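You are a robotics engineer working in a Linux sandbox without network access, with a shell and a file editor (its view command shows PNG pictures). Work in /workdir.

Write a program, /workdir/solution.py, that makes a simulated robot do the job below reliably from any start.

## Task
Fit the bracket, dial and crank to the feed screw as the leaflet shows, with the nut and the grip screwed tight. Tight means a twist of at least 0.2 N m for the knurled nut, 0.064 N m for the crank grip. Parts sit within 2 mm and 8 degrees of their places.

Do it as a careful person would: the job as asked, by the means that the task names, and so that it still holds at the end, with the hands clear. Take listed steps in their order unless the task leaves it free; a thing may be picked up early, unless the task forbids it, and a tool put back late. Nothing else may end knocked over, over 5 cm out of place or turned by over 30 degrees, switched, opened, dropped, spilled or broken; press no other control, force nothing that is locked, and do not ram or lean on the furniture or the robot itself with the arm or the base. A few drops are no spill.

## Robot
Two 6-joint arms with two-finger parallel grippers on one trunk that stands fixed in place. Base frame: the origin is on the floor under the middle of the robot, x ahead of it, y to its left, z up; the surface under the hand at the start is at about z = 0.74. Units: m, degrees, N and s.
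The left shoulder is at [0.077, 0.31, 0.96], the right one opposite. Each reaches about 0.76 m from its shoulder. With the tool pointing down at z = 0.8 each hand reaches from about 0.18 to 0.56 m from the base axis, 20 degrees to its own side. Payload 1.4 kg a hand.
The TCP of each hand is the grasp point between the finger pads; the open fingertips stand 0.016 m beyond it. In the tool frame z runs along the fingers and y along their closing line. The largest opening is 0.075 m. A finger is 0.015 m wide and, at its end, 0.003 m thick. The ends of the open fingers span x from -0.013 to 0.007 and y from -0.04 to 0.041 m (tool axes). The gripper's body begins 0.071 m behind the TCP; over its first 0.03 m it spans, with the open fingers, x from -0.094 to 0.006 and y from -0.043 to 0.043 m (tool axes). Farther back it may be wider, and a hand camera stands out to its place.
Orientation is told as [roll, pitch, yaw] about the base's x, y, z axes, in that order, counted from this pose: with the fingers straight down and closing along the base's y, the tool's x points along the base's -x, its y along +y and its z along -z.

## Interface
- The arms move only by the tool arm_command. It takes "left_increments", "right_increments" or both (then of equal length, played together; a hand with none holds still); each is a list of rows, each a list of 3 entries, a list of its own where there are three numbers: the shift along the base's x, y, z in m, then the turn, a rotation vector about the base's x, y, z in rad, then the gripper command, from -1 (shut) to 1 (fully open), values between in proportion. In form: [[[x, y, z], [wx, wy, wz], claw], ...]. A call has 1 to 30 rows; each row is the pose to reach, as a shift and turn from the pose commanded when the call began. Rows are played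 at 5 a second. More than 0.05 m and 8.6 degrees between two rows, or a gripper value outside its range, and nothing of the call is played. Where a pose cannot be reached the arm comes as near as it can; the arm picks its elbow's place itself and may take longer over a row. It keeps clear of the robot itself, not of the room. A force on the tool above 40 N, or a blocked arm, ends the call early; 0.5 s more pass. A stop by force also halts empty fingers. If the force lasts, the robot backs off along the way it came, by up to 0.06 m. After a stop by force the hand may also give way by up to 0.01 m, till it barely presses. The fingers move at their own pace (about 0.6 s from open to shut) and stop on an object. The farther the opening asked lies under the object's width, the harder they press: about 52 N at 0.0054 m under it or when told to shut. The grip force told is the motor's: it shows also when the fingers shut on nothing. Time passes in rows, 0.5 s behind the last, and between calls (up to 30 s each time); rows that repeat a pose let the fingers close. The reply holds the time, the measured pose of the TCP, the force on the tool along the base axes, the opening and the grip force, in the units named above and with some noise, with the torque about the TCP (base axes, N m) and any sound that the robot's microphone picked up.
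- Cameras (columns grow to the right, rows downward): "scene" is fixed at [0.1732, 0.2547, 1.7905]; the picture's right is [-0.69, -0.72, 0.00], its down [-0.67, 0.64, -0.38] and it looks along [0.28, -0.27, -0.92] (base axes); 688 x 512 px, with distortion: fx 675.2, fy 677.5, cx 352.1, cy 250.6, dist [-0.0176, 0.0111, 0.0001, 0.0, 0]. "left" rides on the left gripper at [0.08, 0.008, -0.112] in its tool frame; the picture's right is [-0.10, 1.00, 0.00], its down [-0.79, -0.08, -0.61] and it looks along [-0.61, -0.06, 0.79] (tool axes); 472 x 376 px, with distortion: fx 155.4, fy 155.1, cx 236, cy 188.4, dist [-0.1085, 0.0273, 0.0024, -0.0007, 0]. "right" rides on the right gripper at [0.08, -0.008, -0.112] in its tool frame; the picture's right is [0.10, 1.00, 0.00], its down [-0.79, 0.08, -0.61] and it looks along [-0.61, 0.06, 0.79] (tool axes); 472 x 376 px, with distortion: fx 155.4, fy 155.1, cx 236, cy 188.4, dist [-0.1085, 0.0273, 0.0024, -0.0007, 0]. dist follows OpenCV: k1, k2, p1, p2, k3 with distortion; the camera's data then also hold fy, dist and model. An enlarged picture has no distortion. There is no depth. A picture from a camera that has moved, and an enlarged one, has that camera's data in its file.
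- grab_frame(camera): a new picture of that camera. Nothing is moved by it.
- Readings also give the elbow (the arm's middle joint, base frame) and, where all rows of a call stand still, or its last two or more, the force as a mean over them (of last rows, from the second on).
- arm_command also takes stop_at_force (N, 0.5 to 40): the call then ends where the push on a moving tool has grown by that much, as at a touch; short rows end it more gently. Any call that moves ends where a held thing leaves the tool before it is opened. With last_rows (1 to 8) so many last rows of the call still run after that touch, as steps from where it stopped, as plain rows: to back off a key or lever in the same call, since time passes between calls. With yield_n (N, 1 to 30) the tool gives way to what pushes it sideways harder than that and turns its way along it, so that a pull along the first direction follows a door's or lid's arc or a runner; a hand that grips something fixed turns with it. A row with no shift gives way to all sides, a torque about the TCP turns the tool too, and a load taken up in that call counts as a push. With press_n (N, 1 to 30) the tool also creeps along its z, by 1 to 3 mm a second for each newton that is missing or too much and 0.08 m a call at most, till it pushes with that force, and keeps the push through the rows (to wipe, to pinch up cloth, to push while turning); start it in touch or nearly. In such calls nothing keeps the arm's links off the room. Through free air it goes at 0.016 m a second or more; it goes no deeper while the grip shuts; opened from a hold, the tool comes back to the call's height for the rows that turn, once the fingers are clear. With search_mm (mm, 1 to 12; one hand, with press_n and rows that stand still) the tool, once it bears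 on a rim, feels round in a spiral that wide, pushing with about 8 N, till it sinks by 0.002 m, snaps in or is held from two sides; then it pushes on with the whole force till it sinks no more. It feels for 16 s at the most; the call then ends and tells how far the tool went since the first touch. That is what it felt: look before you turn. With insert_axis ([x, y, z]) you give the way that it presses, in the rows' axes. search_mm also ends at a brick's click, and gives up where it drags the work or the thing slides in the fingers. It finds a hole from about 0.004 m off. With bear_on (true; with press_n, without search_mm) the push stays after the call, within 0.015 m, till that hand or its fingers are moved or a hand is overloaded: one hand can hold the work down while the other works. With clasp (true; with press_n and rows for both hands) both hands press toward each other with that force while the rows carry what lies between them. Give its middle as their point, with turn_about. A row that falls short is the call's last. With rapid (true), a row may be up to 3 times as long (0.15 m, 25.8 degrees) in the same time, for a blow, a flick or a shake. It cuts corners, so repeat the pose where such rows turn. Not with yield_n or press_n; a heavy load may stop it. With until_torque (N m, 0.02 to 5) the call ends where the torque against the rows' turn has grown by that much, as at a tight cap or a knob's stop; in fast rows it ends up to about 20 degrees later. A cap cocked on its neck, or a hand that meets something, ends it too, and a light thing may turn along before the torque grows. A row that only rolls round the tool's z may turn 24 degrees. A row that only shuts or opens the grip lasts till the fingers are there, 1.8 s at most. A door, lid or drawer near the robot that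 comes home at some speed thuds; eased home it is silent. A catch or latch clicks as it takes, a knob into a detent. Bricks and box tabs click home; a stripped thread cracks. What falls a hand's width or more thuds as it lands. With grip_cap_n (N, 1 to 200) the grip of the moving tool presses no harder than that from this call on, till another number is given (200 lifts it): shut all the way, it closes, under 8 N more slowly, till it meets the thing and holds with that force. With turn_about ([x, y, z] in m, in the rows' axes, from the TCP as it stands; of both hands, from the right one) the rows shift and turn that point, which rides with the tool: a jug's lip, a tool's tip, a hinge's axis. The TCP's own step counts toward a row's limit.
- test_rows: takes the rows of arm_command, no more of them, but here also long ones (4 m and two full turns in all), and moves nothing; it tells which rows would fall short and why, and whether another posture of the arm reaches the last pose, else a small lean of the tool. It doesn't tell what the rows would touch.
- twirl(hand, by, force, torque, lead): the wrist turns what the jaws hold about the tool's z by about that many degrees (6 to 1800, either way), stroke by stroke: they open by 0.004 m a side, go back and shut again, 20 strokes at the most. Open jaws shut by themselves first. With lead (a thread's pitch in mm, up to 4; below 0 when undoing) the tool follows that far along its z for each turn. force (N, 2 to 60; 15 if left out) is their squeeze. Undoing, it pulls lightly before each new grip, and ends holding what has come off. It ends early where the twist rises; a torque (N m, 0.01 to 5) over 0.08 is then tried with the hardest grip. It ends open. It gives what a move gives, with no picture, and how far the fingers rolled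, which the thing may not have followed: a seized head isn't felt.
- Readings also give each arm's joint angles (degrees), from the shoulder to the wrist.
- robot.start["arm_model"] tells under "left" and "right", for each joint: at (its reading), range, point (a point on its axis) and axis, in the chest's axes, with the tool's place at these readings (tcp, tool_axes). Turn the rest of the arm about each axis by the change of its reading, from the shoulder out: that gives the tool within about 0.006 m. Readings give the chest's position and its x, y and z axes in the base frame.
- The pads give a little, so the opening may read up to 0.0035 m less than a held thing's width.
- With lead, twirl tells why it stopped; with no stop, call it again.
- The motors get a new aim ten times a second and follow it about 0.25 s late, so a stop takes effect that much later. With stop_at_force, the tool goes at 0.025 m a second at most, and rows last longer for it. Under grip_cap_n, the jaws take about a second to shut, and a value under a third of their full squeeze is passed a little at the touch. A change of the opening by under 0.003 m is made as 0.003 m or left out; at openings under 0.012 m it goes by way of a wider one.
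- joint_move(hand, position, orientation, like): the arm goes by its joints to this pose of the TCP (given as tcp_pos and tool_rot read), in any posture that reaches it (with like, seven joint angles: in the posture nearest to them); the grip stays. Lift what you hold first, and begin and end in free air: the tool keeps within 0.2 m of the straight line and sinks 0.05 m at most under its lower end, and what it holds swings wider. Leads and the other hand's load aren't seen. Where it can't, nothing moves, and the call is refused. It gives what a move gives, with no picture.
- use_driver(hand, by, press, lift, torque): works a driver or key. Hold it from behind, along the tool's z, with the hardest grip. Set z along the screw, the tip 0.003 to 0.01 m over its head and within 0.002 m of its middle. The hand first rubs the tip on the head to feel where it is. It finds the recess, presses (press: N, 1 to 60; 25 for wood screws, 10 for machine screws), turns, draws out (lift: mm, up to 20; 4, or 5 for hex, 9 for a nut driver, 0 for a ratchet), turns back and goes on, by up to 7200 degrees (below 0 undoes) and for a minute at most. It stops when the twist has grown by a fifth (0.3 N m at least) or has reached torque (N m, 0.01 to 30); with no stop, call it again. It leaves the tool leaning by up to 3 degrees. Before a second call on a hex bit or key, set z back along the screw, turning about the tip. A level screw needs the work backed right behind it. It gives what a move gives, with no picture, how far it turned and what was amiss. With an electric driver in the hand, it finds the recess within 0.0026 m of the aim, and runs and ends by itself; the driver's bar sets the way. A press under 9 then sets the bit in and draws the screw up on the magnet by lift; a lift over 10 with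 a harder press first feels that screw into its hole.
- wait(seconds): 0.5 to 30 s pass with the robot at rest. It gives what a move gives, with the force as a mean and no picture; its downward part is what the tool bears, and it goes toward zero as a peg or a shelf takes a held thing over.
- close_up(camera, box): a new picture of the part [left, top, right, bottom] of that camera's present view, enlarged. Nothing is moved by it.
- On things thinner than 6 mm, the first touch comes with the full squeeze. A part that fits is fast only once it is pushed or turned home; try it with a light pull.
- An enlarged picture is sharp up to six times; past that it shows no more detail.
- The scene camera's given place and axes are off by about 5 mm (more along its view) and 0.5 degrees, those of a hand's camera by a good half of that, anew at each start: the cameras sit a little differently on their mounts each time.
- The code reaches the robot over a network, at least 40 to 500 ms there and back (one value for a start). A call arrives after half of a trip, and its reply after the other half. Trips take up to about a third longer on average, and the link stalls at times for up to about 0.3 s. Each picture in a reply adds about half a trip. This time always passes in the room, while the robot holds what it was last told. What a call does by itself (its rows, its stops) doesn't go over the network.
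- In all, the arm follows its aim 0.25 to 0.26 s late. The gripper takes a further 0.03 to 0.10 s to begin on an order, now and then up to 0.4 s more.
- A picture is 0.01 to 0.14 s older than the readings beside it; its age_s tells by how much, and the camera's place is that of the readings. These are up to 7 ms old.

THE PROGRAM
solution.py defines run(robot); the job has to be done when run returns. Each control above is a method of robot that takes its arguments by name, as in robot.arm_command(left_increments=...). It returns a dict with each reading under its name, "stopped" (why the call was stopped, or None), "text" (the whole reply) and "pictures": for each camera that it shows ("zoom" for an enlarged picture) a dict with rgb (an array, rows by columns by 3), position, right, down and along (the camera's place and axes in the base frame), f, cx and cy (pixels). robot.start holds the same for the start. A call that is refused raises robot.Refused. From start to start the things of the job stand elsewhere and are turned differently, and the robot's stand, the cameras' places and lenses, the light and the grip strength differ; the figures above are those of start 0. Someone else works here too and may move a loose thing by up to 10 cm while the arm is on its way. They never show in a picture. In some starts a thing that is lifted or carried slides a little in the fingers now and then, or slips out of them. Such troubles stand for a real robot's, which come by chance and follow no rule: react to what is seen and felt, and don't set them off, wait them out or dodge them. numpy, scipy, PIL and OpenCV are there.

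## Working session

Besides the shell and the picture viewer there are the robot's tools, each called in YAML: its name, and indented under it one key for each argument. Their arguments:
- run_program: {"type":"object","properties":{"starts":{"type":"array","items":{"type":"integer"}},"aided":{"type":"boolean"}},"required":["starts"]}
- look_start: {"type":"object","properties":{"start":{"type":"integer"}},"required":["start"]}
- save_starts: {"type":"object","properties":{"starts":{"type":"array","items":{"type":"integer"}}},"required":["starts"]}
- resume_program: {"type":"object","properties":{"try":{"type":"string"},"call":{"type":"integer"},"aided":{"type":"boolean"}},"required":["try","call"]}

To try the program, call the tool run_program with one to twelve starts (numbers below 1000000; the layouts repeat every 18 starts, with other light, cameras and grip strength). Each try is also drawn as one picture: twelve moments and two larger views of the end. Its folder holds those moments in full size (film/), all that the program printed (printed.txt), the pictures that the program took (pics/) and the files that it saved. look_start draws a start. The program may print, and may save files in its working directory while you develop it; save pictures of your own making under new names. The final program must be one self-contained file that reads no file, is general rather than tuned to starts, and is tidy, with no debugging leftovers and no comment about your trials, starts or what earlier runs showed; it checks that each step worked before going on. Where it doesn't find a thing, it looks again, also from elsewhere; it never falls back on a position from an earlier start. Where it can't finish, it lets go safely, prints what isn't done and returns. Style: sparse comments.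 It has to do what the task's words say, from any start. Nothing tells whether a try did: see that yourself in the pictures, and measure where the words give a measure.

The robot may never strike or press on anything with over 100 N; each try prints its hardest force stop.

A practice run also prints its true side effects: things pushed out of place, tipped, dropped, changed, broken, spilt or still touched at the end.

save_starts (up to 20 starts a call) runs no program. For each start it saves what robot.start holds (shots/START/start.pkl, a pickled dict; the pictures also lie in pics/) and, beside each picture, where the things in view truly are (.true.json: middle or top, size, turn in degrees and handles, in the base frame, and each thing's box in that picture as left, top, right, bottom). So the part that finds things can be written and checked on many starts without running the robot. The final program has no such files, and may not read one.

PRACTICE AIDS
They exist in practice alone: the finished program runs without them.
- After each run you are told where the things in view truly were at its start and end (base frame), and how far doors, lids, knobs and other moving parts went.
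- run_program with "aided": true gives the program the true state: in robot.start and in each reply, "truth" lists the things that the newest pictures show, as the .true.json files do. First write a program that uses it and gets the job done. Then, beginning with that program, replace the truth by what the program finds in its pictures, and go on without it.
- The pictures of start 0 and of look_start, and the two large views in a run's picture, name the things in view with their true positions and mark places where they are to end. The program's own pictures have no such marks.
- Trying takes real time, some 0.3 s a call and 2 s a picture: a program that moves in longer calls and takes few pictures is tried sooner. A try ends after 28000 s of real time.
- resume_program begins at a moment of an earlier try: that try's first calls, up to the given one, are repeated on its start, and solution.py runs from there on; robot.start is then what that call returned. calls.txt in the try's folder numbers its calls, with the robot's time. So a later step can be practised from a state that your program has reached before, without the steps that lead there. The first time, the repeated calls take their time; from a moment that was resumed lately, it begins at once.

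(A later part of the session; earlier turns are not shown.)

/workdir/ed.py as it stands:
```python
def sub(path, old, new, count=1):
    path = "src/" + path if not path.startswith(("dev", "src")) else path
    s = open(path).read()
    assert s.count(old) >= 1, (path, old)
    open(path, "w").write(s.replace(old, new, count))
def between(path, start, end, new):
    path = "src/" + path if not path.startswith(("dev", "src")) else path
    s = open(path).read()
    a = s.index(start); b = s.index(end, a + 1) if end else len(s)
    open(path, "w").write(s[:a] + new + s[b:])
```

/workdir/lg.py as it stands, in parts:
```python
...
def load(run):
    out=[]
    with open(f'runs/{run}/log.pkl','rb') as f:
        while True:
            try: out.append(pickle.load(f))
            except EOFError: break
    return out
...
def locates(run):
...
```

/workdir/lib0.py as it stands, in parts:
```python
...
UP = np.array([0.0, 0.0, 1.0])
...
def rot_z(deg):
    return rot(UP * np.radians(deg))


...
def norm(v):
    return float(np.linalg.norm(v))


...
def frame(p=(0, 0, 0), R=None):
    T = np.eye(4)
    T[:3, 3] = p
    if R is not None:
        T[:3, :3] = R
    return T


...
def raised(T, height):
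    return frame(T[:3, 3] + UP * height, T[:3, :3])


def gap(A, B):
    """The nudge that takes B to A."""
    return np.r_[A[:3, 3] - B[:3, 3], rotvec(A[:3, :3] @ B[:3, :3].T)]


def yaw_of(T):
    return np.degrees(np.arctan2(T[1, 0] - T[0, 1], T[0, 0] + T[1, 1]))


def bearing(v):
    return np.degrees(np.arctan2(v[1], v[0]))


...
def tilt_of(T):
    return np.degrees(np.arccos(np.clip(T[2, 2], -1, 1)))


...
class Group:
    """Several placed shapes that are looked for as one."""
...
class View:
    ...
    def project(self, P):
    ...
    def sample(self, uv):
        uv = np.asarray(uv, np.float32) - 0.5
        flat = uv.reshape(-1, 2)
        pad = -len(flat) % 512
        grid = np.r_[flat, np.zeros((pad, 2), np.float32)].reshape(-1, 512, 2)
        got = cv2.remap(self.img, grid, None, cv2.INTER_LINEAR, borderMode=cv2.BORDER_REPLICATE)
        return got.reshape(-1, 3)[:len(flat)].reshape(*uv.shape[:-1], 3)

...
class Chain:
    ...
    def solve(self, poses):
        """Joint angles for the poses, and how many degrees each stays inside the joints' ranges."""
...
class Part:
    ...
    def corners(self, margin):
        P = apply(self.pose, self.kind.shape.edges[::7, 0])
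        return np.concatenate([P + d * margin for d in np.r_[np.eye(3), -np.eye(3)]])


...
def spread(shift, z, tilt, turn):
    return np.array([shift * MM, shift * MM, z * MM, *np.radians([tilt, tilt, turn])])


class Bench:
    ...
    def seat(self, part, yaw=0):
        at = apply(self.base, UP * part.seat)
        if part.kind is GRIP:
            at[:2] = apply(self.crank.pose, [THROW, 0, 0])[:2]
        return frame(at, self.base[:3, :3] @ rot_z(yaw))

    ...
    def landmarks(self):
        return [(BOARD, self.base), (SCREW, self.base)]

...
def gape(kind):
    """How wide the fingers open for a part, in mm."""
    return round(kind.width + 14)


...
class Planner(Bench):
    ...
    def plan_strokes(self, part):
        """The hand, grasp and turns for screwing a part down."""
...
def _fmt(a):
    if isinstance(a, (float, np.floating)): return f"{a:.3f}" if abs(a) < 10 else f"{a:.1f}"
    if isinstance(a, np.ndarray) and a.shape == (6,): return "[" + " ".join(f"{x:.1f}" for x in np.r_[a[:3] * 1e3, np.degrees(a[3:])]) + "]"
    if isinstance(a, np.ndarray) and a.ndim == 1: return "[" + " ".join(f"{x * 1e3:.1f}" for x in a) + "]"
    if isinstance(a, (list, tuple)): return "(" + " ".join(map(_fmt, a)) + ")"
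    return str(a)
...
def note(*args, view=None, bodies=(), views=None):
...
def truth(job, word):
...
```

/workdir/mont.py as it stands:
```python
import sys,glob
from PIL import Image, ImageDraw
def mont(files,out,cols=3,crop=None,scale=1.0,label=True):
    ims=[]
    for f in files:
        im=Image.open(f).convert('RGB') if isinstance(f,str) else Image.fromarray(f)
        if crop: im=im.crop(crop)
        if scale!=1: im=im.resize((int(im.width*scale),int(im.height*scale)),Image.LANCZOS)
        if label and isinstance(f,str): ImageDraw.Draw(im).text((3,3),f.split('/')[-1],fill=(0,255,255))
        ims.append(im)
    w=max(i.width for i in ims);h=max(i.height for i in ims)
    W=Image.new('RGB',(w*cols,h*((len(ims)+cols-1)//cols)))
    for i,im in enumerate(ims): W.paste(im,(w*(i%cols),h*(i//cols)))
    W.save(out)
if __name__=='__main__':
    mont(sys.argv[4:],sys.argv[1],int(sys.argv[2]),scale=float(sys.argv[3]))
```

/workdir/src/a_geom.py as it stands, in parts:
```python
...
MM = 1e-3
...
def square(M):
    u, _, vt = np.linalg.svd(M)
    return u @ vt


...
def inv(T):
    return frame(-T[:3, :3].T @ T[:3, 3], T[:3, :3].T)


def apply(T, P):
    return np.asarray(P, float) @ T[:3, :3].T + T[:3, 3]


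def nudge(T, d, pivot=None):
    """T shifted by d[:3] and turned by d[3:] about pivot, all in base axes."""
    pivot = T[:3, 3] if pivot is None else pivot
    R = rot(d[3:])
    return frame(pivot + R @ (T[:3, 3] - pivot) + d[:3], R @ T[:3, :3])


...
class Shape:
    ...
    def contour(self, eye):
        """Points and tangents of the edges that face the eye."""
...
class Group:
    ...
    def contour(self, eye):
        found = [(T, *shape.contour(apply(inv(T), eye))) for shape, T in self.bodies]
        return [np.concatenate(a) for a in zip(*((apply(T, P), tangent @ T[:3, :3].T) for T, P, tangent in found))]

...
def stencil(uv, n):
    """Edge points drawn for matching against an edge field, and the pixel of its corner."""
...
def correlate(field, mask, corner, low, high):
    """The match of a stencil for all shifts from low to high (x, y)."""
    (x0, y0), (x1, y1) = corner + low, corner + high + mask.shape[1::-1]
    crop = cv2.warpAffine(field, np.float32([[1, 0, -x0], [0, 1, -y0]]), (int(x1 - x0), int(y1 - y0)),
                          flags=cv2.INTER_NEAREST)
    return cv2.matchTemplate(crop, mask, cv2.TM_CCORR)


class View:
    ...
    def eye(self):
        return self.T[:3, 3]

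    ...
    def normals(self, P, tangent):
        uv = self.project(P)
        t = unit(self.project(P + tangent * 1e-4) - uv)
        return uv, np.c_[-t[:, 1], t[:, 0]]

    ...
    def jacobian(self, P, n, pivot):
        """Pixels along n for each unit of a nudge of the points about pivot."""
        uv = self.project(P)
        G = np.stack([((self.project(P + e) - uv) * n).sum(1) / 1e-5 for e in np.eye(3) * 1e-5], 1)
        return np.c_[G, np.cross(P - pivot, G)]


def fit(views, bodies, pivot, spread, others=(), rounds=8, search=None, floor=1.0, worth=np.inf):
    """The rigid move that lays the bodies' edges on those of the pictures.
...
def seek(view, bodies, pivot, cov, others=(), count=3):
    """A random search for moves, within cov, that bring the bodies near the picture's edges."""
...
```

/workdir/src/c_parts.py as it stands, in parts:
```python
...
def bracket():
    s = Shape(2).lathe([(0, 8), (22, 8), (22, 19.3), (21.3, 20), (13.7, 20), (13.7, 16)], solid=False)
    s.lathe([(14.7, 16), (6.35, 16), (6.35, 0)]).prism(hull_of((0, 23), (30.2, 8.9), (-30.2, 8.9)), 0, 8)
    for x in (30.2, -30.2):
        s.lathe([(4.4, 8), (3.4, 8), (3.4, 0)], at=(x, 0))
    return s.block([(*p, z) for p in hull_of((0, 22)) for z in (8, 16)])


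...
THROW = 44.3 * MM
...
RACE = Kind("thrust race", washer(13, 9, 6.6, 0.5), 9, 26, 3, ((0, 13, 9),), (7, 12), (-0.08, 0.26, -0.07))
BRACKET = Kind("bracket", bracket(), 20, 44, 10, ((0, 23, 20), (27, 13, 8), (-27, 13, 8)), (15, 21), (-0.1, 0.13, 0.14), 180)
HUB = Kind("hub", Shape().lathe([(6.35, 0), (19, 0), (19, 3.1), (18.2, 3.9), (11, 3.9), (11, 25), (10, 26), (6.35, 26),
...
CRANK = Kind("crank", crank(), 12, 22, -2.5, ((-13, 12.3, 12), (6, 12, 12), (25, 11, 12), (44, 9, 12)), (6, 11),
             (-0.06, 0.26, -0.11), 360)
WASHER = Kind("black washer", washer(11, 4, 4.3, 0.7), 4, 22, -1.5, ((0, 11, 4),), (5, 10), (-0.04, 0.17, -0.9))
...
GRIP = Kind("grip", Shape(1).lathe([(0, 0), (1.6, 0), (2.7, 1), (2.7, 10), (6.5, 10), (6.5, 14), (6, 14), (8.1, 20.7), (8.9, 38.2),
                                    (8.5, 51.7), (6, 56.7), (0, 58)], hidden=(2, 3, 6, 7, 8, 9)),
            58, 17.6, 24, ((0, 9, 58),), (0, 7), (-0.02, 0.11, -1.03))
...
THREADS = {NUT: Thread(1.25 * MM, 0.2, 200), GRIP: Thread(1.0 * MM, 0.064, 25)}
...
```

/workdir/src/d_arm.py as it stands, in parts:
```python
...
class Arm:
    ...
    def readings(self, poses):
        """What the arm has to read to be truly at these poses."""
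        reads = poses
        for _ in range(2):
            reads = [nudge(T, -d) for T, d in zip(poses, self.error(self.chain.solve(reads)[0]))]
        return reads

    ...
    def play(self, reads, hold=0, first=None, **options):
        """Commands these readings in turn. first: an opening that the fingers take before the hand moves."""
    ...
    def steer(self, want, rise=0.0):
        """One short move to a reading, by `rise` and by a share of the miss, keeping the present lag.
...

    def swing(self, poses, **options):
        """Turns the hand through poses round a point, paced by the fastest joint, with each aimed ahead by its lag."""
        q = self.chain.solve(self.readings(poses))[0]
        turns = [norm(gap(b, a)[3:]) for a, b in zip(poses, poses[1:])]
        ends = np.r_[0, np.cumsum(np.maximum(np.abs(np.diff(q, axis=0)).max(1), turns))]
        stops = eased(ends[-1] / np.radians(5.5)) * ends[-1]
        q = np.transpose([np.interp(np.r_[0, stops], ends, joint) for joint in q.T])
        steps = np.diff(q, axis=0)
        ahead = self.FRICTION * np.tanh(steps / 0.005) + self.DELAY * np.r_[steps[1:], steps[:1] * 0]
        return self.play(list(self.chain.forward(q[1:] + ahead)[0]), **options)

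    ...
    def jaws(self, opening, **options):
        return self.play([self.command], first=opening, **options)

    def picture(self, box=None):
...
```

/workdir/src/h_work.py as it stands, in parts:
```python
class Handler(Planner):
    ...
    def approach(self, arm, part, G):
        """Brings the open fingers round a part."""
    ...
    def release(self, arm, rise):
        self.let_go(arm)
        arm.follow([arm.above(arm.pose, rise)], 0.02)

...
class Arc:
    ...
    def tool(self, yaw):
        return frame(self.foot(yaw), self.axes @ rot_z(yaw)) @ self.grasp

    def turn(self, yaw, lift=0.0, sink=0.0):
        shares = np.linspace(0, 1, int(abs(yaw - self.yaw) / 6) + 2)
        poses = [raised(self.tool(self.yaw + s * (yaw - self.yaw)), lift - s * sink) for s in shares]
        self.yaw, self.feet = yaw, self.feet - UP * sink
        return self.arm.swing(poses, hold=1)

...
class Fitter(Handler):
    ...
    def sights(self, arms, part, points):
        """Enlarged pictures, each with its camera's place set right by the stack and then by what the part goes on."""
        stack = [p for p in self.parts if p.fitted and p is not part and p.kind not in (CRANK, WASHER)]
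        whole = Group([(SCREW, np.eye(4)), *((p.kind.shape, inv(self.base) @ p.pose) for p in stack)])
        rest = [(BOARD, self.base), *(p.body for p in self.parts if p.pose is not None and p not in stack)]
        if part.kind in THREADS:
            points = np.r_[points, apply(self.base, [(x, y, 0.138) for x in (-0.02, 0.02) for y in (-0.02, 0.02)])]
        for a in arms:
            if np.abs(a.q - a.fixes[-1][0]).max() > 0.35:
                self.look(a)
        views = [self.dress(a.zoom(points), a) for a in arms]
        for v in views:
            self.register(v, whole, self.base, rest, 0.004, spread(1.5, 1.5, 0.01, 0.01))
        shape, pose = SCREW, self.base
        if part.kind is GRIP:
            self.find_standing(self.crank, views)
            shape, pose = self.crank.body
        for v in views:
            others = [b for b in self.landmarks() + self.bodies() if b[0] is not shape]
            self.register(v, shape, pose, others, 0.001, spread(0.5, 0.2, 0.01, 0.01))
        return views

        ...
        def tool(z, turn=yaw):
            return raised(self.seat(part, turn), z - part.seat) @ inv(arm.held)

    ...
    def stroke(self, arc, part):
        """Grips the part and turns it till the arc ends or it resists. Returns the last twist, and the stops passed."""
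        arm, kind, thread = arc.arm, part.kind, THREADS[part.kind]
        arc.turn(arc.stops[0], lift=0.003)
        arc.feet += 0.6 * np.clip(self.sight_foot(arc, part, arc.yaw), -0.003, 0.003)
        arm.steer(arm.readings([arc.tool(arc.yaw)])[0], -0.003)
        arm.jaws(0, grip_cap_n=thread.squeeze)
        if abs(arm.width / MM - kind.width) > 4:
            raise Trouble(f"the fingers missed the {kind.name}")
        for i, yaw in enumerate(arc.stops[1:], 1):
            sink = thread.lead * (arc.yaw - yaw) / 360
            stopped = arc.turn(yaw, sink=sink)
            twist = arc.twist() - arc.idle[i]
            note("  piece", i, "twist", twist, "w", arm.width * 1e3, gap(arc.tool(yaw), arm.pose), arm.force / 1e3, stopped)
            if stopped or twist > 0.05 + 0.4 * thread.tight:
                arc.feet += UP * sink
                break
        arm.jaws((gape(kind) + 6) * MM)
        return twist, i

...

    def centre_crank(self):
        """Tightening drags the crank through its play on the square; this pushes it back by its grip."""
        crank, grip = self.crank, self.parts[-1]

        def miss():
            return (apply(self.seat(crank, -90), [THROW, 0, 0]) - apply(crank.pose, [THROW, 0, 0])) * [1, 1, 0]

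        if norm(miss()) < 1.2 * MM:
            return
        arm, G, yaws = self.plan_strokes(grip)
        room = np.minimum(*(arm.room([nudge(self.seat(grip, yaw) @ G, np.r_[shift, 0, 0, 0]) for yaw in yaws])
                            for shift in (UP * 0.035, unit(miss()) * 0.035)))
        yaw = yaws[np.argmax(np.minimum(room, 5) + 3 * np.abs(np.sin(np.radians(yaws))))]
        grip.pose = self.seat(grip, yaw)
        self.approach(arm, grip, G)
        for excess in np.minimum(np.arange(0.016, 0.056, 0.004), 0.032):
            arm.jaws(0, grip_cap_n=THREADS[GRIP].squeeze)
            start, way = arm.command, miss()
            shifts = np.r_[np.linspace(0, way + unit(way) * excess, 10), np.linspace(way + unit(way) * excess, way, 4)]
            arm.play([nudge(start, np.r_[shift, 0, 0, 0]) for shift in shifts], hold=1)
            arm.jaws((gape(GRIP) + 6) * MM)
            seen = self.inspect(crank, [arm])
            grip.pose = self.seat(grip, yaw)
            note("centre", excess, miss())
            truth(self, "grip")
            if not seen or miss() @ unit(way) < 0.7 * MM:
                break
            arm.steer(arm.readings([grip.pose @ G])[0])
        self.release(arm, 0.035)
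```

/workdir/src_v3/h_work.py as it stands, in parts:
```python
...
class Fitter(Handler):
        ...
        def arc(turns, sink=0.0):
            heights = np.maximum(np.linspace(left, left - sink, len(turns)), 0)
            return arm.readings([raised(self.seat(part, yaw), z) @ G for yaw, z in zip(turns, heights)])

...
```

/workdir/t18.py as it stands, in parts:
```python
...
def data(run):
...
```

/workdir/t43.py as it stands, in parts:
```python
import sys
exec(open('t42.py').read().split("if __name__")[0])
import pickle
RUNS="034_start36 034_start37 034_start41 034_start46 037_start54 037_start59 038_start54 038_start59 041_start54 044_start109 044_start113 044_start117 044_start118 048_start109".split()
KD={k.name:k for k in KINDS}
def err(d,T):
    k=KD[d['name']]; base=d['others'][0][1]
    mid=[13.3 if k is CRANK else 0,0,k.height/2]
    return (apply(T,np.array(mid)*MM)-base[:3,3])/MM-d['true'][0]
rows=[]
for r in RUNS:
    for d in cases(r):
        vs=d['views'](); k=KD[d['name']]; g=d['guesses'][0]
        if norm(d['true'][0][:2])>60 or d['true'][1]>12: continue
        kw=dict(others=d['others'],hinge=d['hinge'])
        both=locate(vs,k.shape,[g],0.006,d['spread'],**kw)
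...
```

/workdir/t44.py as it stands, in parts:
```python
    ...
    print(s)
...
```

```bash
cd /workdir && cat > t45.py <<'E'
exec(open('lg.py').read())
for run in "034_start46 044_start109 044_start113 044_start118 048_start109".split():
    P=[r for r in load(run) if r[0]=='play']
    grab=None
    for i,r in enumerate(P):
        _,cnt,fn,side,before,reads,hold,first,cmd,read,t,F,M,w,ld=r
        if fn=='jaws' and first==0: grab=(read,t,side)
        if fn=='follow' and i and grab and side==grab[2] and norm(gap(reads[-1],read)[:3])>0.012 and (ld or P[i-1][14] or P[i-1][2]=='jaws'):
            print(run,cnt,ld,P[i-1][14],'from grasp',_fmt(gap(read,grab[0])[:3]),f'dt {t-grab[1]:.1f} z {read[2,3]*1e3-755:.0f} rows {len(reads)} w {w*1e3:.0f}')
E
python t45.py
```

```text
034_start46 124 dial None from grasp [-3.8 -6.1 19.9] dt 1.8 z 53 rows 6 w 50
034_start46 125 dial dial from grasp [72.5 -296.2 182.1] dt 7.6 z 215 rows 22 w 50
034_start46 137 None None from grasp [101.1 -283.1 216.6] dt 40.7 z 249 rows 7 w 63
044_start109 180 None crank from grasp [-42.2 -15.5 226.4] dt 6.5 z 247 rows 17 w 0
044_start109 351 None None from grasp [10.0 -4.8 40.2] dt 29.2 z 224 rows 5 w 38
044_start113 98 dial dial from grasp [4.8 4.0 205.6] dt 5.1 z 218 rows 22 w 21
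044_start113 104 dial dial from grasp [84.3 -282.7 190.8] dt 7.8 z 199 rows 22 w 49
044_start113 115 None None from grasp [111.3 -294.0 220.3] dt 44.2 z 228 rows 8 w 64
044_start118 138 None hub from grasp [-83.5 -43.8 95.9] dt 4.4 z 113 rows 34 w 0
044_start118 160 dial None from grasp [-5.0 -6.2 19.7] dt 2.1 z 51 rows 7 w 50
044_start118 161 dial dial from grasp [71.5 -297.0 184.6] dt 7.9 z 216 rows 22 w 50
044_start118 171 None None from grasp [97.3 -281.4 210.4] dt 39.8 z 241 rows 7 w 64
```

```bash
cd /workdir && cp -r src src_v4 && cat ed.py && cat > p1.py <<'E'
from ed import *
between('src/a_geom.py', 'def locate(', 'def seek(', '''def match(views, shape, guesses, reach, spread, others):
    """The best of the guesses, shifted by up to `reach` to where its edges match the pictures'."""
    best = -np.inf, guesses[0]
    for guess in guesses:
        rows, shifts, total = [], [], 0.0
        for v in views:
            P, tangent = v.contour(shape, guess, others)
            if len(P) < 12:
                continue
            mid = P.mean(0)
            r = int(min(reach * v.f[0] / norm(mid - v.eye), 150)) + 1
            score = correlate(v.field, *stencil(*v.normals(P, tangent)), -r, r)
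            far = np.square(np.arange(-r, r + 1) / r)
            score *= 1 - 0.15 * (far[:, None] + far)
            total += score.max()
            shifts += list(np.array(np.unravel_index(score.argmax(), score.shape))[::-1] - r)
            rows += list(v.jacobian(np.array([mid, mid]), np.eye(2), mid)[:, :3])
        if rows and total > best[0]:
            A = np.array(rows) * spread[:3]
            shift = np.linalg.solve(A.T @ A + np.eye(3), A.T @ shifts) * spread[:3]
            best = total, nudge(guess, np.r_[shift, 0, 0, 0])
    return best[1]


def locate(views, shape, guesses, reach, spread, others=(), hinge=None, least=0.3):
    """Finds a shape near one of the guesses. Returns its pose and support.

    hinge: a turn, as a rotation vector, that it may have made beyond the spread;
    least: the share of its contour that has to be in sight for full support."""
    search = np.minimum(spread, [0.5 * MM] * 3 + [0.15] * 3)
    cov = np.diag(np.square(spread) + 1e-14)
    if hinge is not None:
        cov[3:, 3:] += np.outer(hinge, hinge)
        search[3:] = np.maximum(search[3:], np.minimum(np.abs(hinge), 0.15))
    found = []
    for leads in [views, *([v] for v in views if len(views) > 1)]:
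        T = match(leads, shape, guesses, reach, spread, others)
        move, _, support = fit(views, [(shape, T)], T[:3, 3], cov, others, 9, search, 1.3, 40)
        T = move @ T
        shown = max(len(v.contour(shape, T, others)[0]) / len(shape.contour(apply(inv(T), v.eye))[0]) for v in views)
        found.append((T, support * min(1, shown / least)))
        if found[-1][1] > 0.78:
            break
    return max(found, key=lambda f: f[1] + 0.04 * (f is found[0]))


''')
E
python p1.py && sh build.sh && sed -i 's/^        own=locate.*$/        rows.append(dict(run=r,cnt=d["cnt"],name=k.name,prior=err(d,g),both=(err(d,both[0]),both[1]))); continue/' t43.py && time python t43.py && python t44.py | cut -c1-200
```

```text
def sub(path, old, new, count=1):
    path = "src/" + path if not path.startswith(("dev", "src")) else path
    s = open(path).read()
    assert s.count(old) >= 1, (path, old)
    open(path, "w").write(s.replace(old, new, count))
def between(path, start, end, new):
    path = "src/" + path if not path.startswith(("dev", "src")) else path
    s = open(path).read()
    a = s.index(start); b = s.index(end, a + 1) if end else len(s)
    open(path, "w").write(s[:a] + new + s[b:])
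thrust race  n=101 prior 1.1 | both med 0.5 >2:0 max 1.8
bracket      n= 73 prior 1.3 | both med 0.5 >2:0 max 1.9
hub          n= 46 prior 0.9 | both med 0.5 >2:0 max 0.9
dial         n= 48 prior 1.0 | both med 0.5 >2:0 max 1.4
fibre washer n= 47 prior 1.1 | both med 0.5 >2:0 max 1.6
crank        n=103 prior 1.5 | both med 0.7 >2:5 max 4.0
black washer n= 38 prior 1.5 | both med 0.6 >2:1 max 6.7
nut          n= 36 prior 1.2 | both med 0.7 >2:1 max 2.0
grip         n= 45 prior 1.9 | both med 1.2 >2:7 max 4.8
034_start37 259 grip [-0.1 -0.   1.1] both [ 4.3 -1.  -1.4] 0.70
034_start37 261 grip [ 4.4 -0.9 -2.8] both [ 4.7 -1.1 -1.3] 0.72
034_start37 265 grip [ 1.1 -2.  -0.6] both [ 4.5 -0.4 -0.4] 0.82
034_start37 267 grip [ 3.6 -0.6 -1.6] both [ 3.6 -0.9 -0.9] 0.74
034_start41 154 crank [-2.8  0.6 -2.1] both [-3.1  0.1 -1.2] 0.67
034_start41 156 crank [-2.9 -1.2  0.9] both [-3.3 -2.1 -0. ] 0.39
034_start46 179 crank [ 0.8 -3.9 -1.6] both [ 1.1 -2.2 -0.8] 0.63
034_start46 181 crank [ 0.6 -3.1  0.8] both [ 0.9 -2.3 -1. ] 0.66
038_start54 253 grip [ 0.9 -0.1  1. ] both [ 2.1 -0.7 -0. ] 0.79
044_start109 210 black washer [ 4.7 -5.6 -1.3] both [ 4.6 -4.8 -1.5] 0.51
real	0m46.965s
user	0m46.299s
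sys	0m0.824s
```

```bash
cd /workdir && cat > p2.py <<'E'
from ed import *
sub('h_work.py', '''        poses = [raised(self.tool(self.yaw + s * (yaw - self.yaw)), lift - s * sink) for s in shares]
''', '''        poses = [raised(self.tool(self.yaw + s * (yaw - self.yaw)), lift * min(1, 2 - 2 * s) - s * sink) for s in shares]
''')
sub('h_work.py', '''        arm.steer(arm.readings([arc.tool(arc.yaw)])[0], -0.003)
''', '''        arm.trim(arc.tool(arc.yaw))
''')
sub('d_arm.py', '''    def swing(self''', '''    def trim(self, pose):
        """Steers to within a few millimetres of a pose close by."""
        want = self.readings([pose])[0]
        for _ in range(4):
            if norm(gap(want, self.read)[:3]) > 2.2 * MM:
                self.steer(want)

    def swing(self''')
sub('d_arm.py', '''        return self.play([self.command], first=opening, **options)
''', '''        if self.play([self.command], first=opening, **options):
            self.play([self.command], first=opening, **options)
''')
sub('c_parts.py', 'bracket(), 20, 44, 10,', 'bracket(), 20, 44, 10.7,')
between('h_work.py', '    def centre_crank', None, '''    def find_handle(self, arm):
        """Measures the turn of the crank with its grip on. False if it isn't seen."""
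        crank, grip = self.crank, self.parts[-1]
        whole = Group([(CRANK.shape, np.eye(4)), (GRIP.shape, frame([THROW, 0, grip.seat - crank.seat]))])
        views = self.sights([arm], crank, np.r_[crank.corners(0.006), grip.corners(0.006)])
        others = self.landmarks() + [p.body for p in self.parts if p not in (crank, grip)]
        pose, support = max((locate(views, whole, [self.seat(crank, yaw)], 0, spread(0.4, 0.4, 0.3, 3), others)
                             for yaw in range(-99, -83, 3)), key=lambda f: f[1])
        note("handle", support, gap(pose, self.seat(crank)), views=views, bodies=[(whole, pose)])
        if support > 0.5:
            crank.pose = self.seat(crank, yaw_of(inv(self.base) @ pose))
        return support > 0.5

    def centre_crank(self):
        """Tightening drags the crank through its play on the square; this pushes it back by its grip."""
        crank, grip = self.crank, self.parts[-1]
        forward = self.base[:3, 0]

        def miss():
            return np.radians(-90 - yaw_of(inv(self.base) @ crank.pose)) * THROW

        if miss() < 1.2 * MM:
            return
        arm, G, yaws = self.plan_strokes(grip)
        room = np.minimum(*(arm.room([nudge(self.seat(grip, yaw) @ G, np.r_[shift, 0, 0, 0]) for yaw in yaws])
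                            for shift in (UP * 0.035, forward * 0.035)))
        yaw = yaws[np.argmax(np.minimum(room, 5) + 3 * np.abs(np.sin(np.radians(yaws))))]
        grip.pose = self.seat(grip, yaw)
        self.approach(arm, grip, G)
        for excess in np.minimum(np.arange(0.016, 0.052, 0.004), 0.032):
            seen = self.find_handle(arm)
            note("centre", excess, miss() * 1e3)
            truth(self, "grip")
            if not seen or miss() < 1.2 * MM:
                break
            grip.pose = self.seat(grip, yaw)
            arm.trim(grip.pose @ G)
            arm.jaws(0, grip_cap_n=THREADS[GRIP].squeeze)
            start, way = arm.command, miss()
            shifts = np.r_[np.linspace(0, way + excess, 10), np.linspace(way + excess, way, 4)]
            arm.play([nudge(start, np.r_[forward * shift, 0, 0, 0]) for shift in shifts], hold=1)
            arm.jaws((gape(GRIP) + 6) * MM)
        self.release(arm, 0.035)
''')
sub('h_work.py', 'p.kind not in (CRANK, WASHER)]', 'p.kind not in (CRANK, WASHER, GRIP)]')
E
python p2.py && sh build.sh && cat > t46.py <<'E'
import re
exec(open('lg.py').read())
whole = Group([(CRANK.shape, np.eye(4)), (GRIP.shape, frame([THROW, 0, 0.002]))])
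for run in "044_start113 044_start117 044_start118".split():
    lines=open(f'runs/{run}/notes.txt').read().splitlines()
    last=max(i for i,l in enumerate(lines) if 'twists' in l)
    tr={}
    for i in range(last,len(lines)):
        m=re.search(r'inspect crank.*#(\d+)',lines[i])
        if m: tr[int(m[1])-1]=float(lines[i+1].split()[-1])
    done=set(); out=[]
    for d in locates(run):
        if d['name']=='crank' and d['fn'][1]=='find_standing' and d['cnt'] in tr and d['cnt'] not in done:
            done.add(d['cnt']); base=d['others'][0][1]
            others=[b for b in d['others'] if b[0] is not GRIP.shape]
            vs=d['views']()
            T,s=max((locate(vs,whole,[base@frame([0,0,.152],rot_z(y))],0,spread(.4,.4,.3,3),others) for y in range(-99,-83,3)),key=lambda f:f[1])
            out.append(f"{tr[d['cnt']]:.0f}:{yaw_of(inv(base)@T):.1f}({s:.2f})")
    print(run,*out)
E
python t46.py
```

```text
044_start113 -96:-95.7(0.81) -95:-95.0(0.76) -94:-93.0(0.74) -92:-92.0(0.74) -91:-89.8(0.75) -89:-88.4(0.68) -88:-87.3(0.71) -87:-87.6(0.71) -86:-86.1(0.85) -85:-84.8(0.91)
044_start117 -96:-95.3(0.81) -94:-93.5(0.78) -91:-91.1(0.81) -89:-88.5(0.71)
044_start118 -96:-96.1(0.88) -95:-95.1(0.88) -94:-94.0(0.85) -93:-92.5(0.85) -92:-91.9(0.92) -91:-91.0(0.91) -92:-91.2(0.86) -91:-90.2(0.88)
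```

```bash
cd /workdir && sed -n '/CHECKPOINT p9_0/,/watch/p' runs/044_start117/notes.txt | grep "#\|PLAN" | cut -c1-120; sed -n '/CHECKPOINT p9_0/,/watch/p' runs/044_start118/notes.txt | grep "#\|PLAN" | cut -c1-120; a=$(sed -n '/CHECKPOINT p9_0/,/watch/p' runs/044_start117/notes.txt | grep "held\|measure" | sed 's/.*#//' ); b=$(sed -n '/CHECKPOINT p9_0/,/watch/p' runs/044_start118/notes.txt | grep "held\|measure" | sed 's/.*#//'); python mont.py /tmp/m.png 3 0.7 $(for i in $a; do printf "runs/044_start117/dbg/%03d.jpg " $i; done) $(for i in $b; do printf "runs/044_start118/dbg/%03d.jpg " $i; done)
```

```text
44s PLAN grip  right 11.6 pitch 52.0 20.0 70.2
44s look right 0.589 [0.0 -1.2 0.2 0.2 -0.3 -0.0] #216
44s measure grip 0 (0.654 0.538) [2.3 -268.9 3.8] 0.079 -0.000 #217
44s held 0.759 [-0.5 -1.6 1.0 0.0 -0.2 0.0] at [1.7 -270.4 4.8] 0.239 #218
44s held 0.692 [-1.2 1.1 1.0 0.3 -0.9 0.0] at [1.0 -269.3 36.8] 1.257 #219
44s look right 0.683 [2.0 -1.0 -1.7 -0.1 0.3 -0.1] #220
54s PLAN grip  right 11.8 pitch 45.0 -10.000 60.6
54s look right 0.895 [-1.1 1.3 1.1 0.1 -0.1 0.0] #292
55s measure grip 0 (0.884 0.635) [0.7 -270.4 3.7] 1.362 0.000 #293
55s held 0.970 [-1.1 -0.3 1.0 -0.0 -0.1 0.0] at [-0.0 -270.6 4.6] 1.161 #294
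55s held 0.907 [0.1 0.8 0.3 0.1 0.3 0.0] at [0.9 -269.2 37.3] 1.303 #295
55s look right 0.738 [0.0 -0.7 -0.6 -0.1 0.1 -0.2] #296
```

View /tmp/m.png

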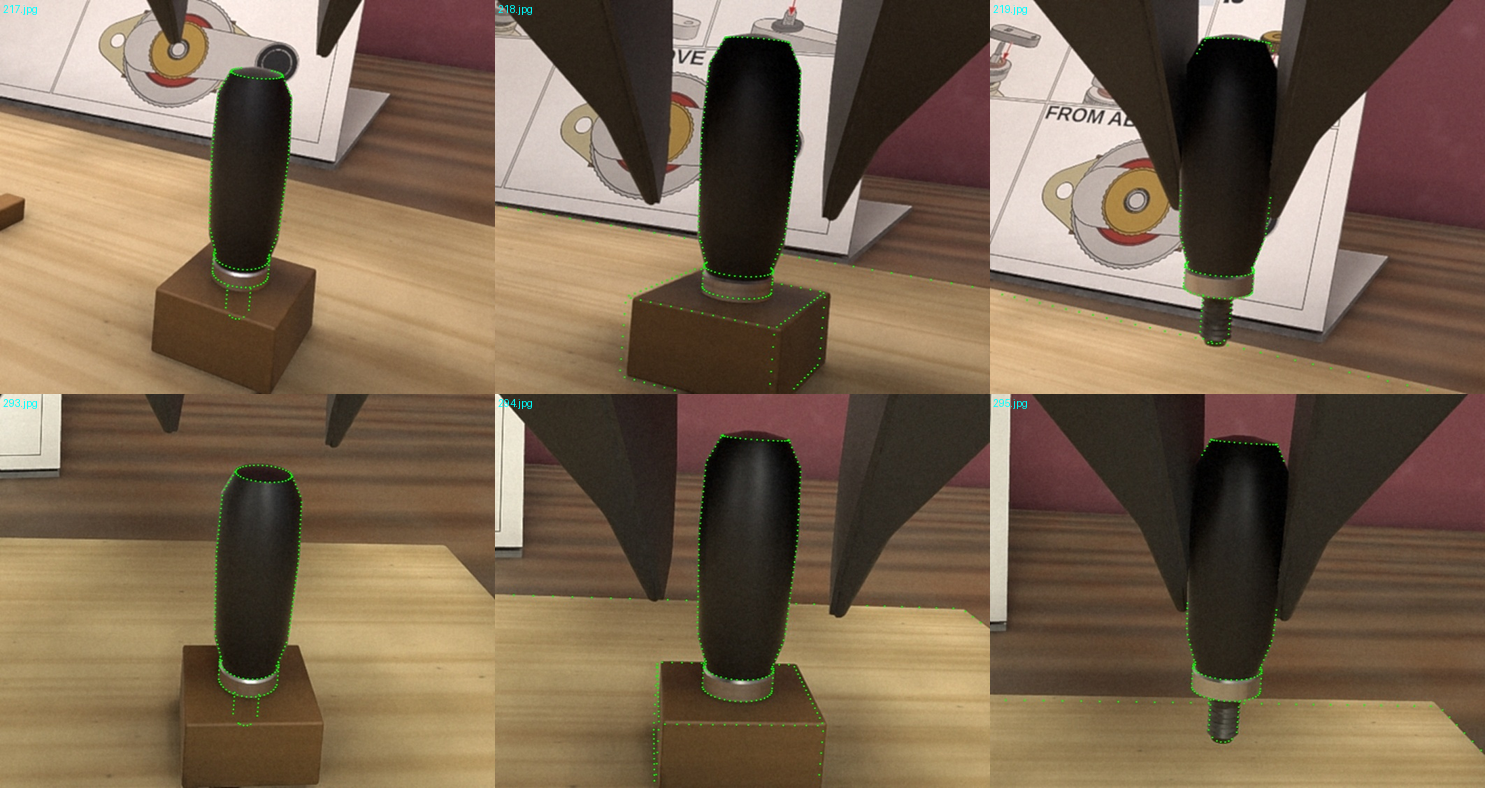

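```bash
cd /workdir && cat > t47.py <<'E'
import pickle
exec(open('lg.py').read())
from mont import mont
ims=[]; data=[]
for run in "034_start36 034_start37 034_start41 034_start46 037_start54 037_start59 044_start109 044_start113 044_start117 044_start118".split():
    best={}
    for d in locates(run):
        if d['name']=='dial' and d['fn'][0]=='measure' and d['support']>0.66 and tilt_of(d['T'])<10:
            if d['uids'][0] not in best or d['support']>best[d['uids'][0]]['support']: best[d['uids'][0]]=d
    for d in best.values():
        v=d['views']()[0]; T=d['T']; eye=apply(inv(T),v.eye)
        a=np.radians(bearing(eye)+np.arange(-60,60,0.4)); zs=np.arange(18,0,-0.25)
        P=apply(T,np.stack(np.broadcast_arrays(24.8*np.cos(a)[None],24.8*np.sin(a)[None],zs[:,None]),-1)*MM)
        im=v.sample(v.project(P)); el=np.degrees(np.arctan2(eye[2]-.009,norm(eye[:2])-.025))
        data.append((run,d['fn'][1],el,im))
        im=im.clip(0,255).astype(np.uint8).copy(); cv2.putText(im,f"{el:.0f}",(2,14),0,.5,(0,255,0)); ims.append(im)
mont(ims,'/tmp/m.png',4); pickle.dump(data,open('/tmp/dial.pkl','wb'))
E
python t47.py
```

```text
(no output)
```

View /tmp/m.png

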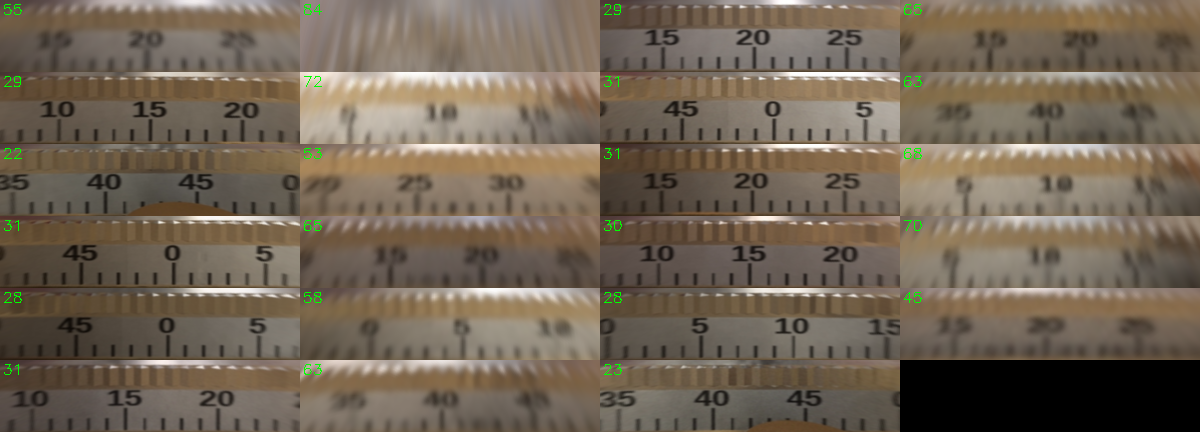

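```bash
cd /workdir && cat > t48.py <<'E'
import pickle,numpy as np
data=pickle.load(open('/tmp/dial.pkl','rb'))
a=np.radians(np.arange(-60,60,0.4)); zs=np.arange(18,0,-0.25)
for run,fn,el,im in data:
    g=np.log(im.mean(2)+8); out=[]
    for z0 in (2.2,15.8):
        row=g[np.abs(zs-z0)<0.8].mean(0); row=(row-row.mean())*np.hanning(len(a))
        amp=np.abs(np.exp(1j*np.outer(np.arange(35,110),a))@row)/len(a)*400
        out.append(f"a50 {amp[14:17].max():5.1f} peak {35+amp.argmax():3} {amp.max():5.1f}")
    print(run[4:],fn[:4],f"{el:.0f}",*out,sep=' | ')
E
python t48.py
```

```text
start36 | iden | 55 | a50  15.1 peak  49  15.1 | a50   1.5 peak  60  10.8
start36 | iden | 84 | a50   1.5 peak  51   1.5 | a50   0.5 peak  62   1.3
start36 | appr | 29 | a50  25.5 peak  49  25.5 | a50   2.0 peak  60  12.7
start37 | iden | 65 | a50  12.9 peak  49  12.9 | a50   1.5 peak  60   7.0
start37 | appr | 29 | a50  26.2 peak  49  26.2 | a50   3.2 peak  60  10.6
start41 | iden | 72 | a50   9.6 peak  49   9.6 | a50   1.4 peak  60   7.9
start41 | appr | 31 | a50  28.3 peak  49  28.3 | a50   1.2 peak  60  11.5
start46 | iden | 63 | a50  11.7 peak  49  11.7 | a50   2.6 peak  60  11.3
start46 | appr | 22 | a50  13.7 peak  49  13.7 | a50   1.4 peak  59   2.4
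start54 | iden | 53 | a50  15.5 peak  49  15.5 | a50   2.4 peak  61   9.5
start54 | appr | 31 | a50  23.3 peak  49  23.3 | a50   2.9 peak  60  15.4
start59 | iden | 68 | a50  11.7 peak  49  11.7 | a50   2.3 peak  61  12.5
start59 | appr | 31 | a50  29.3 peak  49  29.3 | a50   1.9 peak  60  11.4
start109 | iden | 65 | a50  12.3 peak  49  12.3 | a50   2.5 peak  60  12.0
start109 | appr | 30 | a50  25.0 peak  49  25.0 | a50   6.8 peak  61  11.5
start113 | iden | 70 | a50   9.2 peak  49   9.2 | a50   1.0 peak  61  10.4
start113 | appr | 28 | a50  26.0 peak  49  26.0 | a50   2.0 peak  60  13.8
start113 | iden | 58 | a50  14.9 peak  49  14.9 | a50   2.2 peak  60  12.1
start113 | appr | 28 | a50  23.8 peak  49  23.8 | a50   6.4 peak  61  14.3
start117 | iden | 45 | a50   8.5 peak  49   8.5 | a50   2.3 peak  61   7.0
start117 | appr | 31 | a50  23.0 peak  48  23.4 | a50   6.5 peak  60  13.0
start118 | iden | 63 | a50  11.1 peak  49  11.1 | a50   3.8 peak  60  12.1
start118 | appr | 23 | a50  15.6 peak  48  15.9 | a50   3.4 peak  63   4.8
```

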